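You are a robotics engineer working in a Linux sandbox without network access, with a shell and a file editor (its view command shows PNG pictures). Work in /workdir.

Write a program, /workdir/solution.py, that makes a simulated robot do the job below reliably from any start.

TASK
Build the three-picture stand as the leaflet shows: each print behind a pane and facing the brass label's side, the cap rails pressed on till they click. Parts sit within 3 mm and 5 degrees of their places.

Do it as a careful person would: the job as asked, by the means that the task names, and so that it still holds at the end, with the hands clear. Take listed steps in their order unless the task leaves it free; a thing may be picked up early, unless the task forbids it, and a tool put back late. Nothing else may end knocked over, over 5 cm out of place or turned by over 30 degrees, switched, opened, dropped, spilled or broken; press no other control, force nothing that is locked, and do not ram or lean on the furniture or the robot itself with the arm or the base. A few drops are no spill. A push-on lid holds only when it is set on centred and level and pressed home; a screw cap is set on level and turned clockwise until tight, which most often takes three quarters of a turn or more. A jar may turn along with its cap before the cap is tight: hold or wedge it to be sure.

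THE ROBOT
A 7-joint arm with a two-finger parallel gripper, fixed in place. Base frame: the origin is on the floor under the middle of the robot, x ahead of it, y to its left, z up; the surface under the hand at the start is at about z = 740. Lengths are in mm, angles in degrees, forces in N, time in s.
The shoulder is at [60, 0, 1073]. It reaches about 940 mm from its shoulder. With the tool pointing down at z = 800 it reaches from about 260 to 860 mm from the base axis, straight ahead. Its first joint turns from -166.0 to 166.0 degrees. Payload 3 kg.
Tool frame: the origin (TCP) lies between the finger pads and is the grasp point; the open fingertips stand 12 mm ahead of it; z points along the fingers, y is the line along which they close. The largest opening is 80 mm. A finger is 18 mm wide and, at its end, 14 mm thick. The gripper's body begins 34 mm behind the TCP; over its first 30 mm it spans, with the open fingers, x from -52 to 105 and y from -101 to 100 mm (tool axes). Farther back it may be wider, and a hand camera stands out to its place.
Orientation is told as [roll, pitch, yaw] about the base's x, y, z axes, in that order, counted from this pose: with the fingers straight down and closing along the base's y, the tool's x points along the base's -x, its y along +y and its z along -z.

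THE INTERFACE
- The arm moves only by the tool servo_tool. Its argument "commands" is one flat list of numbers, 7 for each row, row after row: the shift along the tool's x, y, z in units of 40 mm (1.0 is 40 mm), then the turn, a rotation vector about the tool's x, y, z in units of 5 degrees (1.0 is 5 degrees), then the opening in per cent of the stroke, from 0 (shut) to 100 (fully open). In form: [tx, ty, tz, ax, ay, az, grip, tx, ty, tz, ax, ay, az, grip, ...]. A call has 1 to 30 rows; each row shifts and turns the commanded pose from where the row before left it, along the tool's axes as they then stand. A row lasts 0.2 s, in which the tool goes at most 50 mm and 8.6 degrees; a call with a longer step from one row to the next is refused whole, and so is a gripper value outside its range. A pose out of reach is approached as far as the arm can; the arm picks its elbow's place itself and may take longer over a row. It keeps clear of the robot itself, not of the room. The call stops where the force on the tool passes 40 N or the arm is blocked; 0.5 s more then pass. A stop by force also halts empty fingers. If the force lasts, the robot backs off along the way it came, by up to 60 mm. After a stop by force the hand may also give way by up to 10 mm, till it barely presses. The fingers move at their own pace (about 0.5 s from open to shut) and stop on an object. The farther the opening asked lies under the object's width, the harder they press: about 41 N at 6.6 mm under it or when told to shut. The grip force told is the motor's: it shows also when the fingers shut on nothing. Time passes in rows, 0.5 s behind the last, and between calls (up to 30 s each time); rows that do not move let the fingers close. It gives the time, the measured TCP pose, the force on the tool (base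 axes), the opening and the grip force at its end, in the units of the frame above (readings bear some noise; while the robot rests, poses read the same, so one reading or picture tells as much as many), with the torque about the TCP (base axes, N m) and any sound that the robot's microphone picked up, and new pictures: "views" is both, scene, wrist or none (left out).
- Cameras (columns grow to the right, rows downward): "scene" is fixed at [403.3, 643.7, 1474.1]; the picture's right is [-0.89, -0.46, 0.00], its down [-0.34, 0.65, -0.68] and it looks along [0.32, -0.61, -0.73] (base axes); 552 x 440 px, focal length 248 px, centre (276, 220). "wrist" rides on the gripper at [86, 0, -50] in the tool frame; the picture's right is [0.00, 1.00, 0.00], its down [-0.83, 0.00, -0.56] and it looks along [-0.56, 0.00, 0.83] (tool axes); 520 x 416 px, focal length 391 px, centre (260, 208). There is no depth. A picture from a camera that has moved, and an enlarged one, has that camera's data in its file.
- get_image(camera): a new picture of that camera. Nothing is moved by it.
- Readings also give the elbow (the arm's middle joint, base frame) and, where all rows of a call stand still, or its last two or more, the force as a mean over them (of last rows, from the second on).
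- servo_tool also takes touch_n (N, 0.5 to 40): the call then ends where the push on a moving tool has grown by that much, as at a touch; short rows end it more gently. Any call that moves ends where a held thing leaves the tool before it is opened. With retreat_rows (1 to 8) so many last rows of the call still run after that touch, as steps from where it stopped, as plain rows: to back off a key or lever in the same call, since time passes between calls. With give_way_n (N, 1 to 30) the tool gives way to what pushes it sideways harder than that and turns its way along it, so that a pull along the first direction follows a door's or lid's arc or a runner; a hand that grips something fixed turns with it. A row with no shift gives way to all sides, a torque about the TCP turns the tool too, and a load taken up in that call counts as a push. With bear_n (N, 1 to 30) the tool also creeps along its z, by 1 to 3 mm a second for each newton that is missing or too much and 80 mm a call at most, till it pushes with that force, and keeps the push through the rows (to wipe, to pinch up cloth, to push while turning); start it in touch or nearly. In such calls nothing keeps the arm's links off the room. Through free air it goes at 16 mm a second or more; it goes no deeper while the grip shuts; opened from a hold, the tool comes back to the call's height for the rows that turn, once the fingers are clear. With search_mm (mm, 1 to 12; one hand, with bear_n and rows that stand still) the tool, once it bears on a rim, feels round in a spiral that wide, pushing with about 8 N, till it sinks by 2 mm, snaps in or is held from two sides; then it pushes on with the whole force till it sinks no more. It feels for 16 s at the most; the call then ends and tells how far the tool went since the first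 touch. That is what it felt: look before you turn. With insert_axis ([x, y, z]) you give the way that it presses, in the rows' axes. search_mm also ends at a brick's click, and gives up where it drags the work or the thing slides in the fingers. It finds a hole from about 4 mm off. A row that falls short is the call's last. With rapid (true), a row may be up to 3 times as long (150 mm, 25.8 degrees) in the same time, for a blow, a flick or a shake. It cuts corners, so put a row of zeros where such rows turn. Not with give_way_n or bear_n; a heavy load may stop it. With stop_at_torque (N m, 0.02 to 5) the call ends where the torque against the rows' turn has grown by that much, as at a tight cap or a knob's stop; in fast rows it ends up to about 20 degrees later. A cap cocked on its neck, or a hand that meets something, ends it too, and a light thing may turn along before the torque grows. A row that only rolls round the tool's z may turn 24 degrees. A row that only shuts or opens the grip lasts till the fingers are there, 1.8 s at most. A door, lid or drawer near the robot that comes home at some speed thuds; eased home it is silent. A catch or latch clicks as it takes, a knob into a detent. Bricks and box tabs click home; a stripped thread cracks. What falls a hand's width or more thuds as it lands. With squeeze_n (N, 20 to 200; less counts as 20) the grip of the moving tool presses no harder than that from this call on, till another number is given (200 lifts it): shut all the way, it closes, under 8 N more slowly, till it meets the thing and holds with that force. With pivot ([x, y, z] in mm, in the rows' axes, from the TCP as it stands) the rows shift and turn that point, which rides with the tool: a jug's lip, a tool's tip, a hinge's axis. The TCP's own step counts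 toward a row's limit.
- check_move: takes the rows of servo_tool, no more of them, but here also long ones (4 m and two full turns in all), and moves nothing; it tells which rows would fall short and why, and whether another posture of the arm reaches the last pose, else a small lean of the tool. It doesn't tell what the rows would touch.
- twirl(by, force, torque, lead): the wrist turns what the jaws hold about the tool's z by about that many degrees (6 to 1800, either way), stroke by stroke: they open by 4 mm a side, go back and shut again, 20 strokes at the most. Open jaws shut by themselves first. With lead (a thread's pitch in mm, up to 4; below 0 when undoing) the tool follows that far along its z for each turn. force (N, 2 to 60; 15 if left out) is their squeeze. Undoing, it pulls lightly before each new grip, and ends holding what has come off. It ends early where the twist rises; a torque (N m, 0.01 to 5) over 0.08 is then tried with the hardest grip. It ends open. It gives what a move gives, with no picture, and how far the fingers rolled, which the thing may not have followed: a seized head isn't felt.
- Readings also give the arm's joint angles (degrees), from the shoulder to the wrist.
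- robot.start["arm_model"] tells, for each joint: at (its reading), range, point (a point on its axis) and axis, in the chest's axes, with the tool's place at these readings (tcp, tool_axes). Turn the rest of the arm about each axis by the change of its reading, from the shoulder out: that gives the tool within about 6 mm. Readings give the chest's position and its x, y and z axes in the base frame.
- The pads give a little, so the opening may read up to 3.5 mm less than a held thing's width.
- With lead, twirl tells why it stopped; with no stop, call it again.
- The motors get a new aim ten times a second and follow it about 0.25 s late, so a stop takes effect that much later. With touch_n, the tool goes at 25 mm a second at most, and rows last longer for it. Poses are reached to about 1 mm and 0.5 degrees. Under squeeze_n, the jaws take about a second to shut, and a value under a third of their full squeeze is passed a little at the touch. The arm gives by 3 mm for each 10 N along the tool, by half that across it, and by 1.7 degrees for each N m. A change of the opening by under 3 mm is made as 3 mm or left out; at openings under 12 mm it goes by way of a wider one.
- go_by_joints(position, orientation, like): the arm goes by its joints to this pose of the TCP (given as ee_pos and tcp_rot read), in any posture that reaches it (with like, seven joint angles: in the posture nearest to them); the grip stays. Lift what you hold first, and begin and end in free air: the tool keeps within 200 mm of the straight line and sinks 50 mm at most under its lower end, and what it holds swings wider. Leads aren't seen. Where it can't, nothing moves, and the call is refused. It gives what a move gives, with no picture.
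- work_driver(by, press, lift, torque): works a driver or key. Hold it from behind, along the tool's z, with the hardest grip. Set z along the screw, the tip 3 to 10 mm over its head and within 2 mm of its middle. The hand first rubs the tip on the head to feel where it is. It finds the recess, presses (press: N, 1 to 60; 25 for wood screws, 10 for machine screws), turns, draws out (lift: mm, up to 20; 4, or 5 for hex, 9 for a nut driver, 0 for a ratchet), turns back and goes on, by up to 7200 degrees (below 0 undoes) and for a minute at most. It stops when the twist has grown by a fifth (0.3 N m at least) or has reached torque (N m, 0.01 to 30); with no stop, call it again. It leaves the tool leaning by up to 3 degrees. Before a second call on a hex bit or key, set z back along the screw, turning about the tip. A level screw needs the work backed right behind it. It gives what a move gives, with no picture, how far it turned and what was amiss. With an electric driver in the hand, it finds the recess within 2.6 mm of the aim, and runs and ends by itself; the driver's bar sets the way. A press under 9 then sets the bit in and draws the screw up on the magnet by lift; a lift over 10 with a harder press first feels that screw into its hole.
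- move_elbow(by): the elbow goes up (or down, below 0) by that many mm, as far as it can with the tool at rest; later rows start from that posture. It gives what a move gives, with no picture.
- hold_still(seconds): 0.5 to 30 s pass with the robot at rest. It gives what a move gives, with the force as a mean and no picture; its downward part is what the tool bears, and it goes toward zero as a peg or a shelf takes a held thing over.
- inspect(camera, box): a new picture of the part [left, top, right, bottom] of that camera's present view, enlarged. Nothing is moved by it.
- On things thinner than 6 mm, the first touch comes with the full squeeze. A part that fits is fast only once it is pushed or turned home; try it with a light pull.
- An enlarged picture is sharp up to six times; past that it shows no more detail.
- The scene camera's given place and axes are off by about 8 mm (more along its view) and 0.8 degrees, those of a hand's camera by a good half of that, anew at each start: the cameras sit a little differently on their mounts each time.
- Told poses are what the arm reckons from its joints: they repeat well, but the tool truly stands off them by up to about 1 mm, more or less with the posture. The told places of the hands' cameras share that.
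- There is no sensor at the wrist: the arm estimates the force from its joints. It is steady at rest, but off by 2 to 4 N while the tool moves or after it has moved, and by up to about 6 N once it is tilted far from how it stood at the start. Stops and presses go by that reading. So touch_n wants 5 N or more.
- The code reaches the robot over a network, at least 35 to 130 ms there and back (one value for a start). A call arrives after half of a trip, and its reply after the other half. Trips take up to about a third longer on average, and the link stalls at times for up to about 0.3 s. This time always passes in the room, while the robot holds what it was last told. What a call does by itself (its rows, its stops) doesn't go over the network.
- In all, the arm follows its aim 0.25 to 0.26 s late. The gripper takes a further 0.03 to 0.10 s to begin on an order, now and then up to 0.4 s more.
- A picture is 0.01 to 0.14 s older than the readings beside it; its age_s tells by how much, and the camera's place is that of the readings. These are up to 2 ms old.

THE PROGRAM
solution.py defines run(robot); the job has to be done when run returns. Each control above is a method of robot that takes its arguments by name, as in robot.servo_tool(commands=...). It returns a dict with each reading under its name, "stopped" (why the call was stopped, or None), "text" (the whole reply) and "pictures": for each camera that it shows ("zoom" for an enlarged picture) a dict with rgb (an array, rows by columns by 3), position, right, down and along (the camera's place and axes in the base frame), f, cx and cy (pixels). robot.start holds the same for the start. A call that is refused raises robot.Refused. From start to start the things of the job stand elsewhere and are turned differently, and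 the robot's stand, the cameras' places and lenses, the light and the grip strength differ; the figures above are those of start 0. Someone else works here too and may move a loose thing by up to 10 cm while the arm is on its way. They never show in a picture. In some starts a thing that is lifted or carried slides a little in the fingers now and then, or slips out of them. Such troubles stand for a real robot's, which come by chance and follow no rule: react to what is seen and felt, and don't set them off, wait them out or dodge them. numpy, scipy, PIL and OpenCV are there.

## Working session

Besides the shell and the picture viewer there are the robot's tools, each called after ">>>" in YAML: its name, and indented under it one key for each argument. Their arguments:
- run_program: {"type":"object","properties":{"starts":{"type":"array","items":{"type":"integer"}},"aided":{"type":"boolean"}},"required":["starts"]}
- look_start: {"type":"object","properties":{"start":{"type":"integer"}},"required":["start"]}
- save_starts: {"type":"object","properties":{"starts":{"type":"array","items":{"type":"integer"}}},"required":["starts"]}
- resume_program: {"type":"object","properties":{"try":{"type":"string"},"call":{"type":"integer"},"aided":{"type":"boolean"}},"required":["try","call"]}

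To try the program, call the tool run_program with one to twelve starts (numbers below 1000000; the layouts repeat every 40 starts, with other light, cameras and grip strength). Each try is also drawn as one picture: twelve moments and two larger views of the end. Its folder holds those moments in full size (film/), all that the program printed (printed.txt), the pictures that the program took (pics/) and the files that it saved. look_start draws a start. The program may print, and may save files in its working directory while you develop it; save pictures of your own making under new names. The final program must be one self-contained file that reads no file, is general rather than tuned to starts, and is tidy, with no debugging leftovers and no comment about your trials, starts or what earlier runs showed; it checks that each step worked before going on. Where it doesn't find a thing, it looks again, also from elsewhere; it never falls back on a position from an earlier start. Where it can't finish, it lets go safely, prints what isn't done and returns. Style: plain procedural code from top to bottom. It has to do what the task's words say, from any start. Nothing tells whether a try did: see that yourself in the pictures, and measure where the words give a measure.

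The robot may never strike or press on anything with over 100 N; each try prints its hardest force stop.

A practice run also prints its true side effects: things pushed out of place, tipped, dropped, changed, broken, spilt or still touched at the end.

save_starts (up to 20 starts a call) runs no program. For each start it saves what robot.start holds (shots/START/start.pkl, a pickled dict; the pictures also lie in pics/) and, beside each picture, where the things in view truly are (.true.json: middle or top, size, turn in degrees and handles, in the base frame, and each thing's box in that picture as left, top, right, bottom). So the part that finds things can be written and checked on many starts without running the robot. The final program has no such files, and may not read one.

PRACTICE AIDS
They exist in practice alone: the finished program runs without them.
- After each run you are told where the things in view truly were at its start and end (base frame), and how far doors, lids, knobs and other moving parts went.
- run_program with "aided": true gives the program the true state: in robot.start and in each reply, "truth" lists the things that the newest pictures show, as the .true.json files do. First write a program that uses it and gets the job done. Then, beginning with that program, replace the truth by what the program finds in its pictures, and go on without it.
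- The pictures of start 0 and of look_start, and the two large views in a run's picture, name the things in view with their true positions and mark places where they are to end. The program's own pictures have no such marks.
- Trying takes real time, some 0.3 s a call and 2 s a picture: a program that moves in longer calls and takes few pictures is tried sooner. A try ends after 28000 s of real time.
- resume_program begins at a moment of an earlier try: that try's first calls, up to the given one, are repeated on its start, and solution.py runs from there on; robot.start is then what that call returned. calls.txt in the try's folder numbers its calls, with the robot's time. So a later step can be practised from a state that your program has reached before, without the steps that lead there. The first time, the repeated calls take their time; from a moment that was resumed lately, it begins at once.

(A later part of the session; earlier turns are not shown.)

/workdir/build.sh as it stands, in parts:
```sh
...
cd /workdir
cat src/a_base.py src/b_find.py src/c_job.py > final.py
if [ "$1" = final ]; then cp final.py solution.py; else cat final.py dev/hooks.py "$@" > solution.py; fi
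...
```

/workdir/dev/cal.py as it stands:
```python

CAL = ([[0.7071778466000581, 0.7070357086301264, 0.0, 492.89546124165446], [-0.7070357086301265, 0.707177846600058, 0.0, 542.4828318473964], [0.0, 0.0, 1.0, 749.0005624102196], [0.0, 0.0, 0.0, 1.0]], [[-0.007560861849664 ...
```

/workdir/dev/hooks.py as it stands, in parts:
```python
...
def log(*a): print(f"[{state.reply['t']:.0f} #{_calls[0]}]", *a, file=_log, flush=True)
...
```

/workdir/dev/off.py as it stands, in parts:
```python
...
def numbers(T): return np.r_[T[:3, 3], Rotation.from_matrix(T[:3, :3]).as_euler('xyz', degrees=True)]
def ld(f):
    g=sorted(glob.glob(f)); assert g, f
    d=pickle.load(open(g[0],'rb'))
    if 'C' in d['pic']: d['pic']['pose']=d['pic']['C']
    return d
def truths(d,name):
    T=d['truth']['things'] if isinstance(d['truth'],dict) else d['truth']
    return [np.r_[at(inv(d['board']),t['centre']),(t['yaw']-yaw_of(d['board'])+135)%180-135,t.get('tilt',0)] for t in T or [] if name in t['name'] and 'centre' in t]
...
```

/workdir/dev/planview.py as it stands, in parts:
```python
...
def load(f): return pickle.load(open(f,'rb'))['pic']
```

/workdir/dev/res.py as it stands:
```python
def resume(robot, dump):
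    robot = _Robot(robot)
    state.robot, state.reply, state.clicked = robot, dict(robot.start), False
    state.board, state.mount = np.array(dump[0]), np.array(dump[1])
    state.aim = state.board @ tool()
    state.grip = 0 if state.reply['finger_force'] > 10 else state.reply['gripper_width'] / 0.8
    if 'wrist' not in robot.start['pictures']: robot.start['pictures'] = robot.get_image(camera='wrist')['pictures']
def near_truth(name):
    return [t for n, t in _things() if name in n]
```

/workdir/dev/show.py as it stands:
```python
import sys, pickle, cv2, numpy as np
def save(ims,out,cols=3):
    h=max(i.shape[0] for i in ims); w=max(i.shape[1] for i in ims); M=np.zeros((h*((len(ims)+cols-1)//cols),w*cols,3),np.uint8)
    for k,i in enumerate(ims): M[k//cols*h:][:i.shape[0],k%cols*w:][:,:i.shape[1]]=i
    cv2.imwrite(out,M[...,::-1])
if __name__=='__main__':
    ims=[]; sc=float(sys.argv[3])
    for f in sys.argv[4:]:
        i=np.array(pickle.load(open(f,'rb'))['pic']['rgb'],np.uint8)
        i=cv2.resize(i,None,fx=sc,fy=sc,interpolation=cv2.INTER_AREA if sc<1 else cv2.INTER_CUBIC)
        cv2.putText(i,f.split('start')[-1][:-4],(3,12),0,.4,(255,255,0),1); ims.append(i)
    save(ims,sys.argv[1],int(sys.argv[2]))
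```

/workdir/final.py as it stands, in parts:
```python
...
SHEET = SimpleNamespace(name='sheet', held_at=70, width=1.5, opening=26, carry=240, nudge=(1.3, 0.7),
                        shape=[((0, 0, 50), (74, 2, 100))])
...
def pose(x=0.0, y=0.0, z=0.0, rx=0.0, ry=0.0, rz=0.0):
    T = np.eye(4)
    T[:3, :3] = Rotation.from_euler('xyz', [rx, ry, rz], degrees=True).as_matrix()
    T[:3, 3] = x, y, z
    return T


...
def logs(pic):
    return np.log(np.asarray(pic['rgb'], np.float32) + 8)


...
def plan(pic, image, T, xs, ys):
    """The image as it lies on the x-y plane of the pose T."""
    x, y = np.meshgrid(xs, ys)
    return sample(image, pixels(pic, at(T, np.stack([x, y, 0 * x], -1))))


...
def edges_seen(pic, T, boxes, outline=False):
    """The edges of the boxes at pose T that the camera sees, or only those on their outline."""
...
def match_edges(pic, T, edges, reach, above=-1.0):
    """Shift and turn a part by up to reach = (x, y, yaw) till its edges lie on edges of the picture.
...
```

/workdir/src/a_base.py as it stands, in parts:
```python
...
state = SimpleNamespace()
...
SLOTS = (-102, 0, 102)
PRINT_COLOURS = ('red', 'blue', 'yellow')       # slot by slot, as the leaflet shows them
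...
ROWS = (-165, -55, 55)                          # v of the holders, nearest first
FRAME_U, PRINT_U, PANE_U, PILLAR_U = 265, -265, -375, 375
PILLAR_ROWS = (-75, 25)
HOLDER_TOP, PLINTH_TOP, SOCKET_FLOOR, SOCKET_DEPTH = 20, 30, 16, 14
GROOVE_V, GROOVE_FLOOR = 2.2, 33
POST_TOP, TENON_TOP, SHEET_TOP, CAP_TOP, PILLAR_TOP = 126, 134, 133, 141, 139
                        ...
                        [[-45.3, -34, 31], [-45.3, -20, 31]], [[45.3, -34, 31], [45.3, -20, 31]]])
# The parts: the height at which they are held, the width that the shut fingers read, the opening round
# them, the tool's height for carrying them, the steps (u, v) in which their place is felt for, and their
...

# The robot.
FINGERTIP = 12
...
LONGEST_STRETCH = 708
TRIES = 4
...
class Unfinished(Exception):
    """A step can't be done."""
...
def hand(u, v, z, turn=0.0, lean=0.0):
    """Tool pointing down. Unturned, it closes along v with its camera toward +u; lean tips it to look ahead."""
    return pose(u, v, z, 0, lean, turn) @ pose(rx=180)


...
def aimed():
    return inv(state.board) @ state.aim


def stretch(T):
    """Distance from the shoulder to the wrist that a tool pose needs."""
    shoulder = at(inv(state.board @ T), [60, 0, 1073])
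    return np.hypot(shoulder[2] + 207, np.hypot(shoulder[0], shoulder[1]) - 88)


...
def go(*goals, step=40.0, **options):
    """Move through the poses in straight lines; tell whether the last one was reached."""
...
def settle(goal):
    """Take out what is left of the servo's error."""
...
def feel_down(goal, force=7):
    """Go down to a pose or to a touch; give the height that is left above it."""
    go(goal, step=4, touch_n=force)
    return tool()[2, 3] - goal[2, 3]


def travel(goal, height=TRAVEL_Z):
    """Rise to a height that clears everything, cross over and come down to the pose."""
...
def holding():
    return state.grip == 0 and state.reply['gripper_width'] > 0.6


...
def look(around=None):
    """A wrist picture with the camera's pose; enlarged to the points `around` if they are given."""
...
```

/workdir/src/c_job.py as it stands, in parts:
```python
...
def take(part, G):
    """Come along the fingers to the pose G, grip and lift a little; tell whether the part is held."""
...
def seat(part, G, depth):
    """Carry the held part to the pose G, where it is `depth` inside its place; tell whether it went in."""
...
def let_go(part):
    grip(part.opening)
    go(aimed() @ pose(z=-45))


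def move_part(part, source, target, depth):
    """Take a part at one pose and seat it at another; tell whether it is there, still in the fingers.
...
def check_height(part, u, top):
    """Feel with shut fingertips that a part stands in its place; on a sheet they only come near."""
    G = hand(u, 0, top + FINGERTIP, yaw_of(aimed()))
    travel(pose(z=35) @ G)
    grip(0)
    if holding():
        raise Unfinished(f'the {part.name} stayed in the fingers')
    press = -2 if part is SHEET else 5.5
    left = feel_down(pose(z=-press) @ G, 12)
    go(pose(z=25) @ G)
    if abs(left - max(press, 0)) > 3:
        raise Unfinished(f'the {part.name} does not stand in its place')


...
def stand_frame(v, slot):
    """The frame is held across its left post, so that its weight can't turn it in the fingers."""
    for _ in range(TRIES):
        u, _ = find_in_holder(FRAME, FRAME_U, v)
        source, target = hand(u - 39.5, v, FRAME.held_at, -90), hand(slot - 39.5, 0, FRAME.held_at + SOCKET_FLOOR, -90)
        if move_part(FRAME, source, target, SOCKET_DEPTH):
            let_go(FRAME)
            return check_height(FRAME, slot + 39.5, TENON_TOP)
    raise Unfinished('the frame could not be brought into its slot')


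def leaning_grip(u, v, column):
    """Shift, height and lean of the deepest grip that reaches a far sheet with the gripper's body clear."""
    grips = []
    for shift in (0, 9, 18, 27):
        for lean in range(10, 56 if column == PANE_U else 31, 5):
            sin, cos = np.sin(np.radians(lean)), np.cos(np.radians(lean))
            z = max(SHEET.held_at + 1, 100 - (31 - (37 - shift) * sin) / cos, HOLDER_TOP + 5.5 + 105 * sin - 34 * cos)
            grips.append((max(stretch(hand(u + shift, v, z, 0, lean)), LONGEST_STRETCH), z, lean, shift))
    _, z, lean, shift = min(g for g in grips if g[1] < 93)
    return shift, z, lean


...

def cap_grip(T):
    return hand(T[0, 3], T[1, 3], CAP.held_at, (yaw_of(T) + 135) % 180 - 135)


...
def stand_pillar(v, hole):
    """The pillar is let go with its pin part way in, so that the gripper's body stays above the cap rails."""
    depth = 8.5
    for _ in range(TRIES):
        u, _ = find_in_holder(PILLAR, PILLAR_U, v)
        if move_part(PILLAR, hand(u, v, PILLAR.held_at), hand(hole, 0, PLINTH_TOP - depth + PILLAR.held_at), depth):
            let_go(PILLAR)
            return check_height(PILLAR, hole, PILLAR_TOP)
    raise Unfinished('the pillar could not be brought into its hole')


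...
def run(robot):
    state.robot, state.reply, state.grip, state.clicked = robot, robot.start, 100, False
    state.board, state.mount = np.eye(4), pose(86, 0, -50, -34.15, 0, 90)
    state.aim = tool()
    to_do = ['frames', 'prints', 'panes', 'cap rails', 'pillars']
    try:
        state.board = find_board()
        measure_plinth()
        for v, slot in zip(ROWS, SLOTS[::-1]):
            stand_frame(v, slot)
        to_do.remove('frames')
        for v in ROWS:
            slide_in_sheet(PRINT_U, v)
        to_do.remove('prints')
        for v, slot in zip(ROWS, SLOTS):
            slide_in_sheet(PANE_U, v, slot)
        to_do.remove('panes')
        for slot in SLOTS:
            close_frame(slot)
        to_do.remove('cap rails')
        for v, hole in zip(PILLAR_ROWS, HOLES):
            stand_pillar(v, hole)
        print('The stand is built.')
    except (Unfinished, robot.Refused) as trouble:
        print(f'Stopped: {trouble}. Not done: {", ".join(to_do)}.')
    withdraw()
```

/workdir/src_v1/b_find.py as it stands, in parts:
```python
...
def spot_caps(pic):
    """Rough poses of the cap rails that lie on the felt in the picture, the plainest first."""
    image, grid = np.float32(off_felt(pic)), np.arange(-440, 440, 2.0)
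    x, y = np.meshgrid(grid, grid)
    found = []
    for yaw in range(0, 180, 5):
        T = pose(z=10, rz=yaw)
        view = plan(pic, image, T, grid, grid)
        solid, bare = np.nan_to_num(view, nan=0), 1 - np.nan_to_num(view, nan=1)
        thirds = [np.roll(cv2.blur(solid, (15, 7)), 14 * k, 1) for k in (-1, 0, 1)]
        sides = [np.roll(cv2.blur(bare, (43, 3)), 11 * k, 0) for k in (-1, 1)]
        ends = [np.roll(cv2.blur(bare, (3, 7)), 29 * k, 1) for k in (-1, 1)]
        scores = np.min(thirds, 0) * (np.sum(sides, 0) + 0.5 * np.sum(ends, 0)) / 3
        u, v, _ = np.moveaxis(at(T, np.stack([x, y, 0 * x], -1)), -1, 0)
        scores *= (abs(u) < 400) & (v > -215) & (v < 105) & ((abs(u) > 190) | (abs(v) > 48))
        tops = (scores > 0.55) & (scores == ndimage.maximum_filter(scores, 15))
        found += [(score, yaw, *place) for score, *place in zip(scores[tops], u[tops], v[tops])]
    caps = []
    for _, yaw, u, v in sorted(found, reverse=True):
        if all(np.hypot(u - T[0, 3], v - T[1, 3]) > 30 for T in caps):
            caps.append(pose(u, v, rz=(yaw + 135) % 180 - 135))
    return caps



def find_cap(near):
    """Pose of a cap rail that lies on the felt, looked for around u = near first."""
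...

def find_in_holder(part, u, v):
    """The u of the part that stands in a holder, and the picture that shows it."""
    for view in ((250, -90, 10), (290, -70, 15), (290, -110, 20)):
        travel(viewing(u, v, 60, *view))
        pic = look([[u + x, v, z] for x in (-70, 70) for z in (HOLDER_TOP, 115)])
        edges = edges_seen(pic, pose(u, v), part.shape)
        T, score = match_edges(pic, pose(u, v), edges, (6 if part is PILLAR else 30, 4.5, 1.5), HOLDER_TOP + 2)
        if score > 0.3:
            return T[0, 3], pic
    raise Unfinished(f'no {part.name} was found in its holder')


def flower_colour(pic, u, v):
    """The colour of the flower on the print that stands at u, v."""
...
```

```bash
cd /workdir; cat > dev/nud.py <<'E'
import re,sys,glob,numpy as np
rows=[]
def arr(s): return np.array([float(x) for x in s.split()])
for f in sorted(sum([glob.glob(a+'/log.txt') for a in sys.argv[1:]],[])):
    lows=[]; m=None; tk=None
    for l in open(f):
        if 'match_edges' in l and 'truth' in l:
            g=re.search(r'-> \(\[(.*?)\], (.*?)\) (d\d+) truth (.*?) \[(.*?)\]',l); m=(arr(g[1]),float(g[2]),g[4],arr(g[5]),g[3])
        if ' take ' in l:
            g=re.search(r'\[(.*?)\] -> (\w+) tool \[(.*?)\]',l.split('take')[1]); tk=(arr(g[1]),arr(g[3])); lows=[]
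        if ' lower ' in l:
            g=re.search(r'\[(.*?)\] (\S+) -> (\S+) tool \[(.*?)\]',l.split('lower')[1]); lows.append((arr(g[1]),float(g[3]),arr(g[4])))
        if ' seat ' in l and lows and m:
            rows.append((f.split('/')[1],m,tk,lows))
for kind in ('pane','print','frame','pillar','cap'):
    R=[r for r in rows if kind in r[1][2] and abs(r[3][0][0][1])<10]
    e=np.array([r[1][0][0]-r[1][3][0] for r in R])
    print(kind,len(R),'u err mean %.2f sd %.2f'%(e.mean(),e.std()),'multi',sum(len(r[3])>1 for r in R))
    for r in R:
        if len(r[3])>1:
            G=r[3][0][0]
            print('  ',r[0],r[1][4],'src %.0f'%r[2][0][1],'slot %.0f'%G[0],'uerr %.1f'%(r[1][0][0]-r[1][3][0]),'take du %.1f'%(r[2][1][0]-r[2][0][0]),' '.join('(%.1f,%.1f:%.0f)'%(*(t[:2]-G[:2]),h) for i,(g,h,t) in enumerate(r[3]) if i!=1))
E
python3 dev/nud.py 'runs/03[123]*'
```

```text
pane 84 u err mean -0.36 sd 0.63 multi 8
   032_start20 d017 src -165 slot -102 uerr 0.2 take du 0.4 (-0.7,0.7:45) (-0.7,0.2:-2)
   032_start28 d019 src -165 slot 102 uerr -1.5 take du -0.2 (-0.2,0.3:45) (0.3,0.7:45) (-0.2,-0.3:45) (-0.2,0.9:45) (-1.1,0.1:-3)
   033_start32 d020 src -165 slot 102 uerr -2.2 take du -0.3 (0.2,0.4:45) (-0.6,0.7:45) (-0.6,0.1:44) (-0.1,1.5:45) (-1.6,0.9:-3)
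   033_start34 d017 src -55 slot 0 uerr -0.5 take du -0.1 (0.2,0.7:45) (0.0,0.1:45) (0.3,-0.7:45) (-0.4,0.7:-3)
   033_start35 d020 src -165 slot 102 uerr -2.9 take du -0.2 (0.6,0.6:53) (-0.2,0.2:44) (0.7,0.2:44) (0.2,1.1:52) (-1.7,1.1:45) (1.4,0.7:52) (-1.8,-1.2:-3)
   033_start36 d017 src -55 slot 0 uerr -0.9 take du 0.1 (0.0,0.6:45) (-0.1,0.9:45) (0.5,0.0:-2)
   033_start36 d019 src -165 slot 102 uerr -1.8 take du -0.2 (0.0,0.0:45) (0.1,0.2:45) (0.5,-0.7:45) (0.0,0.7:45) (-1.5,0.0:-3)
   033_start39 d016 src -165 slot -102 uerr -0.6 take du -0.3 (0.6,-0.3:45) (-0.3,0.3:-3)
print 91 u err mean 0.02 sd 0.40 multi 2
   031_start7 d014 src -55 slot -102 uerr -0.5 take du -0.6 (0.5,-0.3:94) (-0.6,0.2:1)
   033_start37 d013 src -165 slot 0 uerr 0.7 take du 0.3 (-0.5,-0.8:93) (-0.4,0.0:-0)
frame 96 u err mean 0.21 sd 0.60 multi 2
   032_start23 d012 src 55 slot -142 uerr 1.7 take du -0.1 (-0.8,0.1:9) (-0.2,0.7:9)
   033_start34 d011 src -55 slot -40 uerr -0.3 take du 0.3 (0.1,0.3:13) (0.5,0.4:13)
pillar 56 u err mean 0.08 sd 0.64 multi 2
   033_start33 d027 src -75 slot -170 uerr 0.2 take du 0.1 (-0.4,0.0:13) (-0.4,-0.1:12) (0.0,-1.4:12) (0.6,1.5:-2)
   033_start34 d026 src -75 slot -170 uerr -0.7 take du 0.6 (0.4,0.4:8) (0.2,0.5:-3)
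cap 84 u err mean 0.06 sd 0.61 multi 2
   033_start32 d026 src -141 slot 102 uerr 0.4 take du -0.1 (0.5,0.4:6) (0.5,-0.0:1)
   033_start56 d020 src -149 slot -102 uerr 1.5 take du 0.1 (-0.5,-0.0:8) (0.6,-0.2:2)
```

```bash
cd /workdir; cat dev/off.py; grep "d020\|d019" runs/033_start35/log.txt runs/033_start32/log.txt | cut -c1-220; python3 dev/show.py /tmp/a.png 3 1.0 runs/033_start35/d020* runs/033_start32/d020* runs/033_start36/d019*
```

```text
import glob, sys, pickle
for f in sorted(glob.glob('/workdir/src/[a-b]_*.py')): exec(open(f).read())
exec(open('/workdir/dev/show.py').read().split("if __name__")[0])
np.set_printoptions(suppress=True, linewidth=200, precision=2)
def numbers(T): return np.r_[T[:3, 3], Rotation.from_matrix(T[:3, :3]).as_euler('xyz', degrees=True)]
def ld(f):
    g=sorted(glob.glob(f)); assert g, f
    d=pickle.load(open(g[0],'rb'))
    if 'C' in d['pic']: d['pic']['pose']=d['pic']['C']
    return d
def truths(d,name):
    T=d['truth']['things'] if isinstance(d['truth'],dict) else d['truth']
    return [np.r_[at(inv(d['board']),t['centre']),(t['yaw']-yaw_of(d['board'])+135)%180-135,t.get('tilt',0)] for t in T or [] if name in t['name'] and 'centre' in t]
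def draw(pic,items,scale=1):
    im=cv2.resize(np.array(pic['rgb'],np.uint8),None,fx=scale,fy=scale,interpolation=cv2.INTER_CUBIC)
    for T,E in items:
        for a,b in (pixels(pic,at(T,E))+.5)*scale-.5: cv2.line(im,tuple(int(x*16) for x in a),tuple(int(x*16) for x in b),(255,0,255),1,cv2.LINE_AA,4)
    return im
runs/033_start35/log.txt:[310 #197]    match_edges [-375.   55.    0.    0.    0.    0.] -> ([-375.4   57.7    0.     0.     0.    -0.5], 0.68) d019 truth acrylic pane [-373.6   56.2   50.3   -0.     2. ]
runs/033_start35/log.txt:[336 #214]    match_edges [-375. -165.    0.    0.    0.    0.] -> ([-376.6 -164.8    0.     0.     0.    -0.2], 0.61) d020 truth acrylic pane [-373.7 -164.4   50.3   -0.     0. ]
runs/033_start32/log.txt:[304 #189]    match_edges [-375.   55.    0.    0.    0.    0.] -> ([-375.8   57.9    0.     0.     0.    -0.2], 0.65) d019 truth acrylic pane [-374.6   56.4   50.1   -0.     2. ]
runs/033_start32/log.txt:[333 #208]    match_edges [-375. -165.    0.    0.    0.    0.] -> ([-365.6 -166.8    0.     0.     0.     0.2], 0.58) d020 truth acrylic pane [-363.4 -165.7   50.1   -0.     1. ]
```

View /tmp/a.png

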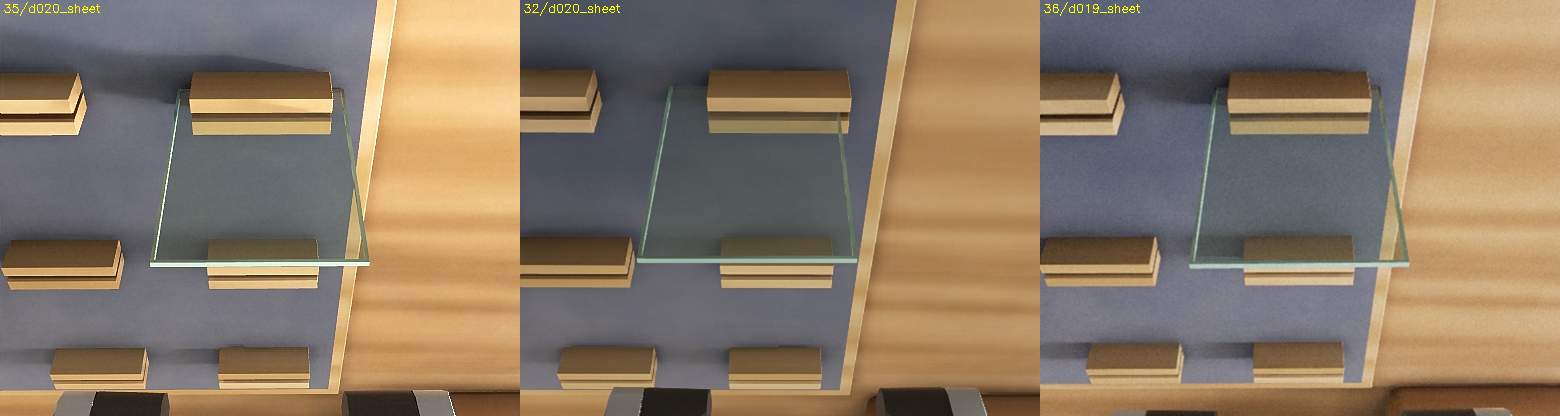

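```bash
cd /workdir; cat > /tmp/t.py <<'E'
exec(open('/workdir/dev/off.py').read())
import matplotlib; matplotlib.use('Agg'); import matplotlib.pyplot as plt
fig,ax=plt.subplots(3,2,figsize=(12,7))
for k,f in enumerate(['runs/033_start35/d020*','runs/033_start32/d020*','runs/033_start36/d019*']):
    d=ld(f); pic=d['pic']; t=min(truths(d,'pane'),key=lambda t:abs(t[0]+375)+abs(t[1]+165))
    T,s=match_edges(pic,pose(-375,-165),edges_seen(pic,pose(-375,-165),SHEET.shape),(30,4.5,1.5),22)
    print(t,numbers(T),s, pic['pose'][:3,3])
    for j,sg in enumerate((-1,1)):
        us=sg*37+np.arange(-6,6,.1)
        for z0 in (30,55,80):
            p=plan(pic,logs(pic).mean(2),T@pose(0,-1,0,rx=90),us,np.arange(z0,z0+15.)).mean(0)
            ax[k,j].plot(us,p,label=str(z0))
        ax[k,j].axvline(sg*37,c='k'); ax[k,j].axvline(sg*37+t[0]-T[0,3],c='r')
plt.legend(); plt.tight_layout(); plt.savefig('/tmp/a.png',dpi=80)
E
python3 /tmp/t.py
```

```text
Traceback (most recent call last):
  File "/tmp/t.py", line 2, in <module>
    import matplotlib; matplotlib.use('Agg'); import matplotlib.pyplot as plt
    ^^^^^^^^^^^^^^^^^
ModuleNotFoundError: No module named 'matplotlib'
```

View /tmp/a.png

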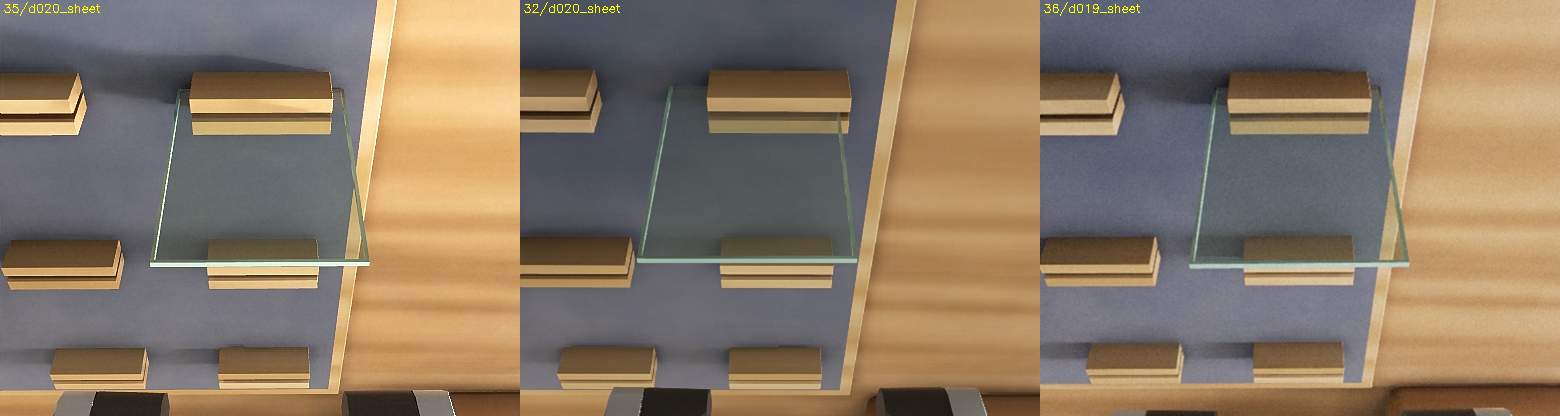

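```bash
cd /workdir; cat > /tmp/t.py <<'E'
exec(open('/workdir/dev/off.py').read())
out=[]
for k,f in enumerate(['runs/033_start35/d020*','runs/033_start32/d020*','runs/033_start36/d019*']):
    d=ld(f); pic=d['pic']; t=min(truths(d,'pane'),key=lambda t:abs(t[0]+375)+abs(t[1]+165))
    T,s=match_edges(pic,pose(-375,-165),edges_seen(pic,pose(-375,-165),SHEET.shape),(30,4.5,1.5),22)
    print(t,numbers(T),s, pic['pose'][:3,3])
    for j,sg in enumerate((-1,1)):
        us=sg*37+np.arange(-6,6,.0667)
        p=np.nan_to_num(plan(pic,np.float32(pic['rgb']),T@pose(0,-1,0,rx=90),us,np.arange(106,15,-.25))).astype(np.uint8).copy()
        p[::4,90]=(255,0,255); p[:,:2]=0; out.append(p)
cv2.imwrite('/tmp/a.png',np.hstack(out)[...,::-1])
E
python3 /tmp/t.py
```

```text
[-373.65 -164.39   50.27   -0.01    0.  ] [-376.65 -164.85    0.      0.      0.     -0.15] 0.6090671614485943 [-376.74 -335.18  239.12]
[-363.37 -165.66   50.12   -0.02    1.  ] [-365.65 -166.8     0.      0.      0.      0.2 ] 0.580893597238102 [-371.13 -343.92  245.05]
[-374.7  -164.65   49.82   -0.13    0.  ] [-376.5  -164.7     0.      0.      0.      0.65] 0.5186859075422902 [-373.52 -336.77  234.71]
```

View /tmp/a.png

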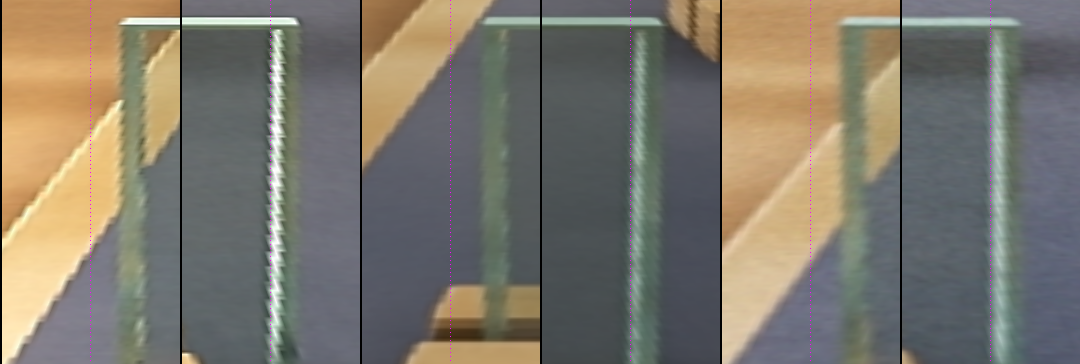

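```bash
cd /workdir; cat > /tmp/t.py <<'E'
exec(open('/workdir/dev/off.py').read())
import re
from multiprocessing import Pool
jobs=[]
for f in sorted(glob.glob('runs/03[123]*/log.txt')):
    for l in open(f):
        g=re.search(r'match_edges \[(.*?)\] -> .* (d\d+) truth acrylic',l)
        if g: x=[float(a) for a in g[1].split()]; jobs.append((f[:-7]+g[2]+'*',x[0],x[1]))
def do(j):
    f,u,v=j; d=ld(f); pic=d['pic']; t=min(truths(d,'pane'),key=lambda t:abs(t[0]-u)+abs(t[1]-v)); r=[]
    for shape in (SHEET.shape,[((0,0,50),(74,2,100)),((0,0,50),(70.4,2,100))],[((0,0,50),(74,2,100)),((0,0,50),(71,2,100))],[((-36.2,0,50),(1.6,2,100)),((36.2,0,50),(1.6,2,100)),((0,0,99.5),(74,2,1))]):
        T,s=match_edges(pic,pose(u,v),edges_seen(pic,pose(u,v),shape),(30,4.5,1.5),22); r+=[T[0,3]-t[0],s]
    return r
with Pool() as p: R=np.array(p.map(do,jobs))
print(len(R))
for k in range(4): e=R[:,2*k]; print(k,e.mean().round(2),e.std().round(2),np.sort(e)[[0,1,2,3,-3,-2,-1]],np.sort(R[:,2*k+1])[[0,1,2,len(R)//2]])
E
nproc; time python3 /tmp/t.py
```

```text
2
103
0 -0.35 0.64 [-3.   -2.28 -2.07 -1.82  0.8   0.88  0.95] [0.51 0.51 0.52 0.6 ]
1 -0.09 0.45 [-1.22 -1.2  -0.99 -0.96  0.86  0.91  0.95] [0.5  0.52 0.53 0.6 ]
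2 -0.16 0.46 [-1.37 -1.21 -1.19 -0.96  0.77  0.82  0.91] [0.5  0.53 0.53 0.61]
3 -0.07 0.45 [-1.22 -1.15 -0.98 -0.94  0.77  0.91  0.93] [0.45 0.46 0.47 0.54]
real	0m12.230s
user	0m21.979s
sys	0m1.850s
```

```bash
cd /workdir; cat > /tmp/t.py <<'E'
import glob,pickle,numpy as np,json
for run in sorted(glob.glob('runs/0[123]*')):
    fs=sorted(glob.glob(run+'/d0*.pkl'))
    if len(fs)<20: continue
    s=int(run.split('start')[1]); seen={}
    Ts=[json.load(open(f))['things'] for f in glob.glob(f'shots/{s%40}/pics/*.true.json')]
    for f in fs:
        T=pickle.load(open(f,'rb'))['truth']; Ts.append(T['things'] if isinstance(T,dict) else T or [])
    for T in Ts:
        for t in T:
            if 'centre' not in t: continue
            c=np.array(t['centre'])
            if c[2]>815: continue
            L=seen.setdefault(t['name'],[])
            if all(np.linalg.norm(c-x)>6 for x in L): L.append(c)
    n={k:len(v) for k,v in seen.items()}
    base={'cap rail':3,'grooved gilt frame':3,'acrylic pane':3,'brass pillar':2}
    ex={k:[x.tolist() for x in seen[k]] for k in n if n[k]>base.get(k,1) and 'yellow' not in k}
    if ex: print(run,ex)
E
python3 /tmp/t.py | cut -c1-300
```

```text
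Traceback (most recent call last):
  File "/tmp/t.py", line 8, in <module>
    T=pickle.load(open(f,'rb'))['truth']; Ts.append(T['things'] if isinstance(T,dict) else T or [])
      ~~~~~~~~~~~~~~~~~~~~~~~~~^^^^^^^^^
KeyError: 'truth'
```

```bash
cd /workdir; sed -i "s/\['truth'\]; Ts/.get('truth'); Ts/" /tmp/t.py; python3 /tmp/t.py | cut -c1-260
```

```text
runs/014_start2 {'cap rail': [[176.0, 428.0, 756.0], [284.0, 334.0, 756.0], [386.0, 225.0, 756.0], [413.0, 292.0, 756.0]]}
runs/019_start0 {'brass pillar': [[707.0, -290.0, 810.0], [607.0, -290.0, 810.0], [632.0, -231.0, 758.0]]}
runs/024_start1 {'cap rail': [[302.0, 528.0, 756.0], [402.0, 408.0, 756.0], [479.0, 351.0, 756.0], [289.0, 587.0, 756.0], [289.0, 570.0, 756.0]]}
runs/024_start41 {'acrylic pane': [[268.0, 847.0, 799.0], [190.0, 770.0, 799.0], [112.0, 692.0, 799.0], [70.0, 847.0, 741.0]]}
runs/030_start1 {'blue flower print': [[190.0, 614.0, 799.0], [202.0, 601.0, 799.0]]}
runs/030_start41 {'blue flower print': [[190.0, 614.0, 799.0], [199.0, 605.0, 803.0], [195.0, 608.0, 799.0]]}
runs/033_start32 {'acrylic pane': [[197.0, 847.0, 799.0], [119.0, 770.0, 799.0], [41.0, 692.0, 799.0], [48.0, 682.0, 799.0]]}
```

```bash
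cd /workdir; grep -n -A12 ">> close_frame -102" runs/024_start1/log.txt | cut -c1-230; grep -n "drag" runs/*/log.txt | cut -c1-200; python3 - <<'E'
import json
for t in json.load(open('/workdir/shots/0/pics/000_scene.true.json'))['things']: print(t['name'],t['size'],t.get('foot_top_z'))
E
```

```text
82:[385 #229] >> close_frame -102
83-[388 #232]    match_edges [-121.8 -145.2    0.     0.     0.     5. ] -> ([-125.4 -144.7    0.     0.     0.     3.9], 0.72) d021 truth cap rail [-124.8 -144.7    6.8    3.9    0. ]
84-[392 #235]    match_edges [-125.4 -144.7    0.     0.     0.     3.9] -> ([-115.3 -136.3    0.     0.     0.     1.4], 0.04) d022 truth cap rail [-175.7 -112.1    6.8   -1.1    0. ]
85-[395 #238]    match_edges [-172. -112.    0.    0.    0.    0.] -> ([-175.7 -112.1    0.     0.     0.    -1.2], 0.70) d023 truth cap rail [-175.7 -112.1    6.8   -1.1    0. ]
86-[412 #244]    drag_clear [-175.7 -112.1    0.     0.     0.    -1.2] -> None tool [-139.9 -150.7   60.7   -0.1    0.2  -89.9] F [-0.8 -0.1 -0.9] w 0.0
87-[417 #247]    match_edges [-163.4 -124.2    0.     0.     0.    -5. ] -> ([-163.9 -123.9    0.     0.     0.    -1.8], 0.67) d024 truth cap rail [-163.7 -124.1    6.8   -2.1    0. ]
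88-[422 #250]    match_edges [-163.9 -123.9    0.     0.     0.    -1.8] -> ([-163.4 -123.9    0.     0.     0.    -1.8], 0.57) d025 truth cap rail [-163.7 -124.1    6.8   -2.1    0. ]
89-[428 #254]    take cap rail [-163.4 -123.9   14.    -0.     0.    -1.8] -> True tool [-163.4 -124.1   37.9    0.1    0.3   -1.7] F [-0.5  1.2 -0.5] w 17.4
90-[436 #259]    lower [-102.    0.  140.   -0.    0.    0.] 33 -> -0.29 tool [-102.     0.7  139.7    0.1    0.3    0.2] F [-1.1 -1.   2. ] w 17.4
91-[436 #259]    seat cap rail [-102.    0.  140.   -0.    0.    0.] 8 -> True 
92-[436 #260]       !! ['heard: snap']
93-[441 #262]    press_cap -102 -> None tool [-101.4    0.2  164.4    0.2    0.2   -0. ] F [-0.7  0.7 -0.3] w 42.6
94-[447 #266]    check_height cap rail -102 141 -> None 
runs/024_start1/log.txt:86:[412 #244]    drag_clear [-175.7 -112.1    0.     0.     0.    -1.2] -> None tool [-139.9 -150.7   60.7   -0.1    0.2  -89.9] F [-0.8 -0.1 -0.9] w 0.0
grooved gilt frame [92.0, 18.0, 118.0] [749.0, 867.0]
red flower print [74.0, 2.0, 100.0] [749.0, 849.0]
acrylic pane [74.0, 2.0, 100.0] [749.0, 849.0]
grooved gilt frame [92.0, 18.0, 118.0] [749.0, 867.0]
blue flower print [74.0, 2.0, 100.0] [749.0, 849.0]
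acrylic pane [74.0, 2.0, 100.0] [749.0, 849.0]
grooved gilt frame [92.0, 18.0, 118.0] [749.0, 867.0]
yellow flower print [74.0, 2.0, 100.0] [749.0, 849.0]
acrylic pane [74.0, 2.0, 100.0] [749.0, 849.0]
brass pillar [18.0, 18.0, 123.0] [749.0, 872.0]
brass pillar [18.0, 18.0, 123.0] [749.0, 872.0]
cap rail [92.0, 18.0, 15.0] [749.0, 764.0]
cap rail [92.0, 18.0, 15.0] [749.0, 764.0]
cap rail [92.0, 18.0, 15.0] [749.0, 764.0]
mantel job board [860.0, 330.0, 29.0] [740.0, 769.0]
walnut plinth [372.0, 88.0, 31.0] [749.0, 780.0]
```

```bash
cd /workdir; python3 - <<'E'
a=open('src/a_base.py').read()
old=a[a.index("# The parts: the height"):a.index("# The robot.")]
a=a.replace(old,'''# The parts: the u of their holders, the height at which they are held, the width that the shut fingers
# read, the opening round them, the tool's height for carrying them, the steps (u, v) in which their place
# is felt for, and their shape as boxes (middle, size) from the middle of the underside.
FRAME = SimpleNamespace(name='frame', u=265, held_at=90, width=12.7, opening=38, carry=255, nudge=(1.3, 0.8),
                        shape=[((-39.5, 0, 55), (13, 18, 110)), ((39.5, 0, 55), (13, 18, 110))])
PRINT = SimpleNamespace(name='print', u=-265, held_at=70, width=1.5, opening=26, carry=240, nudge=(1.3, 0.7),
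                        shape=[((0, 0, 50), (74, 2, 100))])
PANE = SimpleNamespace(name='pane', u=-375, held_at=70, width=1.5, opening=26, carry=240, nudge=(1.3, 0.7),
                       shape=[((0, 0, 50), (74, 2, 100)), ((0, 0, 50), (70.4, 2, 100))])
CAP = SimpleNamespace(name='cap rail', held_at=14, width=17.3, opening=42, carry=185, nudge=(1.3, 0.8),
                      shape=[((0, 0, 7.5), (92, 18, 15))])
PILLAR = SimpleNamespace(name='pillar', u=375, held_at=90.5, width=11.3, opening=38, carry=260, nudge=(1.5, 1.3),
                         shape=[((0, 0, 58), (12, 1, 82))])

''')
a=a.replace("FRAME_U, PRINT_U, PANE_U, PILLAR_U = 265, -265, -375, 375\n","")
open('src/a_base.py','w').write(a)
b=open('src/b_find.py').read()
b=b.replace("def find_in_holder(part, u, v):\n    \"\"\"The u of the part that stands in a holder, and the picture that shows it.\"\"\"\n","def find_in_holder(part, v):\n    \"\"\"The u of the part that stands in a holder, and the picture that shows it.\"\"\"\n    u = part.u\n")
b=b.replace("    return caps\n\n\n\n","    return caps\n\n\n")
open('src/b_find.py','w').write(b)
c=open('src/c_job.py').read()
c=c.replace("find_in_holder(FRAME, FRAME_U, v)","find_in_holder(FRAME, v)").replace("find_in_holder(PILLAR, PILLAR_U, v)","find_in_holder(PILLAR, v)")
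c=c.replace("part is SHEET","part in (PRINT, PANE)")
old=c[c.index("def leaning_grip"):c.index("def cap_grip")]
c=c.replace(old,'''def leaning_grip(sheet, u, v):
    """Shift, height and lean of the deepest grip that reaches a far sheet with the gripper's body clear."""
    grips = []
    for shift in (0, 9, 18, 27):
        for lean in range(10, 56 if sheet is PANE else 31, 5):
            sin, cos = np.sin(np.radians(lean)), np.cos(np.radians(lean))
            z = max(sheet.held_at + 1, 100 - (31 - (37 - shift) * sin) / cos, HOLDER_TOP + 5.5 + 105 * sin - 34 * cos)
            grips.append((max(stretch(hand(u + shift, v, z, 0, lean)), LONGEST_STRETCH), z, lean, shift))
    _, z, lean, shift = min(g for g in grips if g[1] < 93)
    return shift, z, lean


def bring_nearer(sheet, u, v):
    """Move a sheet that only a leaning hand reaches to the nearest holder of its column."""
    shift, z, lean = leaning_grip(sheet, u, v)
    source, target = hand(u + shift, v, z, 0, lean), hand(sheet.u + shift, ROWS[0], z, 0, lean)
    if not take(sheet, source):
        return False
    go(pose(0, -10, 170 - z) @ source)
    if not (holding() and go(pose(z=170 - z) @ target) and seat(sheet, target, HOLDER_TOP)):
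        if holding():
            raise Unfinished(f'the {sheet.name} does not go into the near holder')
        return False
    let_go(sheet)
    return True


def slide_in_sheet(sheet, v, slot=None):
    """A print goes down its colour's rear groove; a pane is let go in the front groove just over the print."""
    for _ in range(TRIES + 1):
        u, pic = find_in_holder(sheet, v)
        if sheet is PRINT:
            colour = flower_colour(pic, u, v)
            if colour is None:
                continue
            slot = SLOTS[PRINT_COLOURS.index(colour)]
        if stretch(hand(u, v, 130)) > LONGEST_STRETCH - 3:
            v = ROWS[0] if bring_nearer(sheet, u, v) else v
            continue
        target = (hand(slot, GROOVE_V, GROOVE_FLOOR + sheet.held_at) if sheet is PRINT else
                  hand(slot, -GROOVE_V, SHEET_TOP + FINGERTIP + 6))
        if move_part(sheet, hand(u, v, sheet.held_at), target, POST_TOP + sheet.held_at - target[2, 3]):
            let_go(sheet)
            return check_height(sheet, slot, SHEET_TOP)
    raise Unfinished(f'the {sheet.name} could not be brought into its groove')


''')
c=c.replace("slide_in_sheet(PRINT_U, v)","slide_in_sheet(PRINT, v)").replace("slide_in_sheet(PANE_U, v, slot)","slide_in_sheet(PANE, v, slot)")
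open('src/c_job.py','w').write(c)
E
grep -n "SHEET\b\|_U\b" src/*; grep -n ">> close_frame -102" runs/032_start26/log.txt
python3 dev/mkres.py 'runs/032_start26/d015*'
cat > dev/x.py <<'E'
def cap_now(near):
    state.robot.get_image(camera='scene'); L = near_truth('cap')
    look(); L += near_truth('cap')
    return min(L, key=lambda t: np.linalg.norm(t[:2] - near))
def run(robot):
    resume(robot, CAL); _tag[0] = 'x'
    travel(hand(0, -145, 170, -90)); t = cap_now([0, -145])
    for opening, press, step, lean in [(0, 5, 8, 0), (0, 2.5, 8, 0), (0, 8, 8, 0), (0, 5, 2, 0), (50, 5, 8, 0), (50, 2.5, 4, 0), (50, 8, 4, 0), (50, 5, 4, 8)]:
        out = []
        for _ in range(2):
            sign = -1 if t[1] > -135 else 1
            G = hand(t[0], t[1], 27, -90, lean); state.grip = opening / 0.8
            travel(pose(z=30) @ G, 60); settle(pose(z=30) @ G)
            h = feel_down(pose(z=-4) @ G) - 4
            go(pose(z=h - press) @ G, step=4); F = state.reply['wrist_force'][2]
            go(pose(0, 30 * sign, h - press) @ G, step=step); F2 = state.board[:3, :3].T @ state.reply['wrist_force']
            go(pose(z=40) @ aimed())
            n = cap_now(t[:2]); out.append(f'h {h:.1f} F {F:.0f} {F2} moved {(n - t)[1] * sign:.0f} yaw {n[3]:.0f} z {n[2]:.0f} tilt {n[4]:.0f}'); t = n
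        print(opening, press, step, lean, *out, sep=' | ')
E
./build.sh dev/res.py dev/cal.py dev/x.py
```

```text
83:[330 #206] >> close_frame -102
738 final.py
```

>>> resume_program:
  try: "032_start26"
  call: 206
  aided: true

```text
start 26: the program ran to its end; ended at 463 s after 147 calls; force stops 16, the hardest at 40 N; side effects: none; picture: runs/034_start26/film.png
truly, at the start (base frame, mm): grooved gilt frame middle [613.0, 358.0, 808.0], turned -45.0 degrees; red flower print middle [161.0, 656.0, 799.0], turned -45.0 degrees; acrylic pane middle [161.0, 812.0, 799.0], turned -45.0 degrees; grooved gilt frame middle [535.0, 281.0, 808.0], turned -45.0 degrees; blue flower print middle [84.0, 579.0, 799.0], turned -45.0 degrees; acrylic pane middle [84.0, 734.0, 799.0], turned -45.0 degrees; grooved gilt frame middle [458.0, 203.0, 808.0], turned -45.0 degrees; yellow flower print middle [239.0, 734.0, 799.0], turned -45.0 degrees; acrylic pane middle [6.0, 656.0, 799.0], turned -45.0 degrees; brass pillar middle [670.0, 260.0, 810.0], turned -45.0 degrees; brass pillar middle [599.0, 189.0, 810.0], turned -45.0 degrees; cap rail middle [196.0, 493.0, 756.0], turned -41.0 degrees; cap rail middle [284.0, 404.0, 756.0], turned -48.0 degrees; cap rail middle [373.0, 316.0, 756.0], turned -43.0 degrees
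truly, at the end (base frame, mm): grooved gilt frame middle [315.0, 579.0, 824.0], turned -45.0 degrees; grooved gilt frame middle [387.0, 507.0, 824.0], turned -45.0 degrees; grooved gilt frame middle [459.0, 435.0, 824.0], turned -45.0 degrees; brass pillar middle [670.0, 260.0, 810.0], turned -45.0 degrees; brass pillar middle [599.0, 189.0, 810.0], turned -45.0 degrees; cap rail middle [196.0, 493.0, 756.0], turned -41.0 degrees; cap rail middle [293.0, 413.0, 756.0], turned -47.0 degrees; cap rail middle [373.0, 316.0, 756.0], turned -43.0 degrees; mantel job board middle [348.0, 468.0, 754.0], turned -45.0 degrees; walnut plinth middle [387.0, 507.0, 764.0], turned -45.0 degrees
0 | 5 | 8 | 0 | h 0.4 F 13 [ 0.8 -1.8  0.5] moved 1 yaw -3 z 7 tilt 0 | h 0.4 F 12 [ 0.6  0.1 -0.9] moved 0 yaw -3 z 7 tilt 0
0 | 2.5 | 8 | 0 | h 0.4 F 5 [0.6 0.1 1.1] moved 1 yaw -3 z 7 tilt 0 | h 0.1 F 9 [-0.4 -2.1 -0.6] moved 1 yaw -3 z 7 tilt 0
0 | 8 | 8 | 0 | h 0.4 F 22 [-0.3  0.  -0.3] moved 0 yaw -2 z 7 tilt 0 | h 0.4 F 20 [ 0.4 -4.3  3.5] moved 1 yaw -2 z 7 tilt 0
0 | 5 | 2 | 0 | h 0.4 F 13 [ 0.4 -0.4  0.7] moved 1 yaw -2 z 7 tilt 0 | h 0.5 F 14 [-0.  -1.3  3.6] moved 1 yaw -2 z 7 tilt 0
50 | 5 | 8 | 0 | h 0.5 F 12 [-0.3 -0.6  0.3] moved 1 yaw -2 z 7 tilt 0 | h 0.2 F 13 [ 0.5 -3.  -0.3] moved 1 yaw -2 z 7 tilt 0
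50 | 2.5 | 4 | 0 | h 0.4 F 7 [ 1.1 -1.7  0. ] moved 1 yaw -2 z 7 tilt 0 | h 0.4 F 7 [ 0.8 -2.8  0.6] moved 0 yaw -2 z 7 tilt 0
50 | 8 | 4 | 0 | h 0.3 F 20 [-0.3  1.6  1.8] moved 1 yaw -2 z 7 tilt 0 | h 0.3 F 22 [ 0.8 -2.1  0.6] moved 3 yaw -2 z 7 tilt 0
50 | 5 | 4 | 8 | h 1.5 F 13 [-0.4  0.1  2.2] moved -0 yaw -2 z 7 tilt 0 | h 1.6 F 13 [ 2.5 -1.1  1.1] moved -0 yaw -2 z 7 tilt 0
```

```bash
cd /workdir; head -8 runs/034_start26/log.txt | cut -c1-250; sed -n 207,220p runs/034_start26/calls.txt | cut -c1-260
```

```text
[340 #9]       !! ['stopped in row 2: the force on the tool passed its limit at 40 N (the readings are from af']
[348 #19]       !! ['stopped in row 2: the force on the tool passed its limit at 40 N (the readings are from af']
[355 #27]       !! ['stopped in row 2: the force on the tool passed its limit at 40 N (the readings are from af']
[362 #35]       !! ['stopped in row 3: the force on the tool passed its limit at 40 N (the readings are from af']
[370 #43]       !! ['stopped in row 3: the force on the tool passed its limit at 40 N (the readings are from af']
[380 #55]       !! ['stopped in row 3: the force on the tool passed its limit at 40 N (the readings are from af']
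[387 #63]       !! ['stopped in row 3: the force on the tool passed its limit at 40 N (the readings are from af']
[396 #73]       !! ['stopped in row 3: the force on the tool passed its limit at 40 N (the readings are from af']
207 330.5 s get_image
208 333.9 s servo_tool
209 334.0 s get_image
210 334.9 s servo_tool
211 335.0 s get_image
212 336.2 s servo_tool
213 338.7 s servo_tool
214 339.7 s servo_tool
215 340.6 s servo_tool
216 341.6 s servo_tool
217 341.7 s get_image
218 342.6 s servo_tool
219 342.7 s get_image
220 343.5 s servo_tool
```

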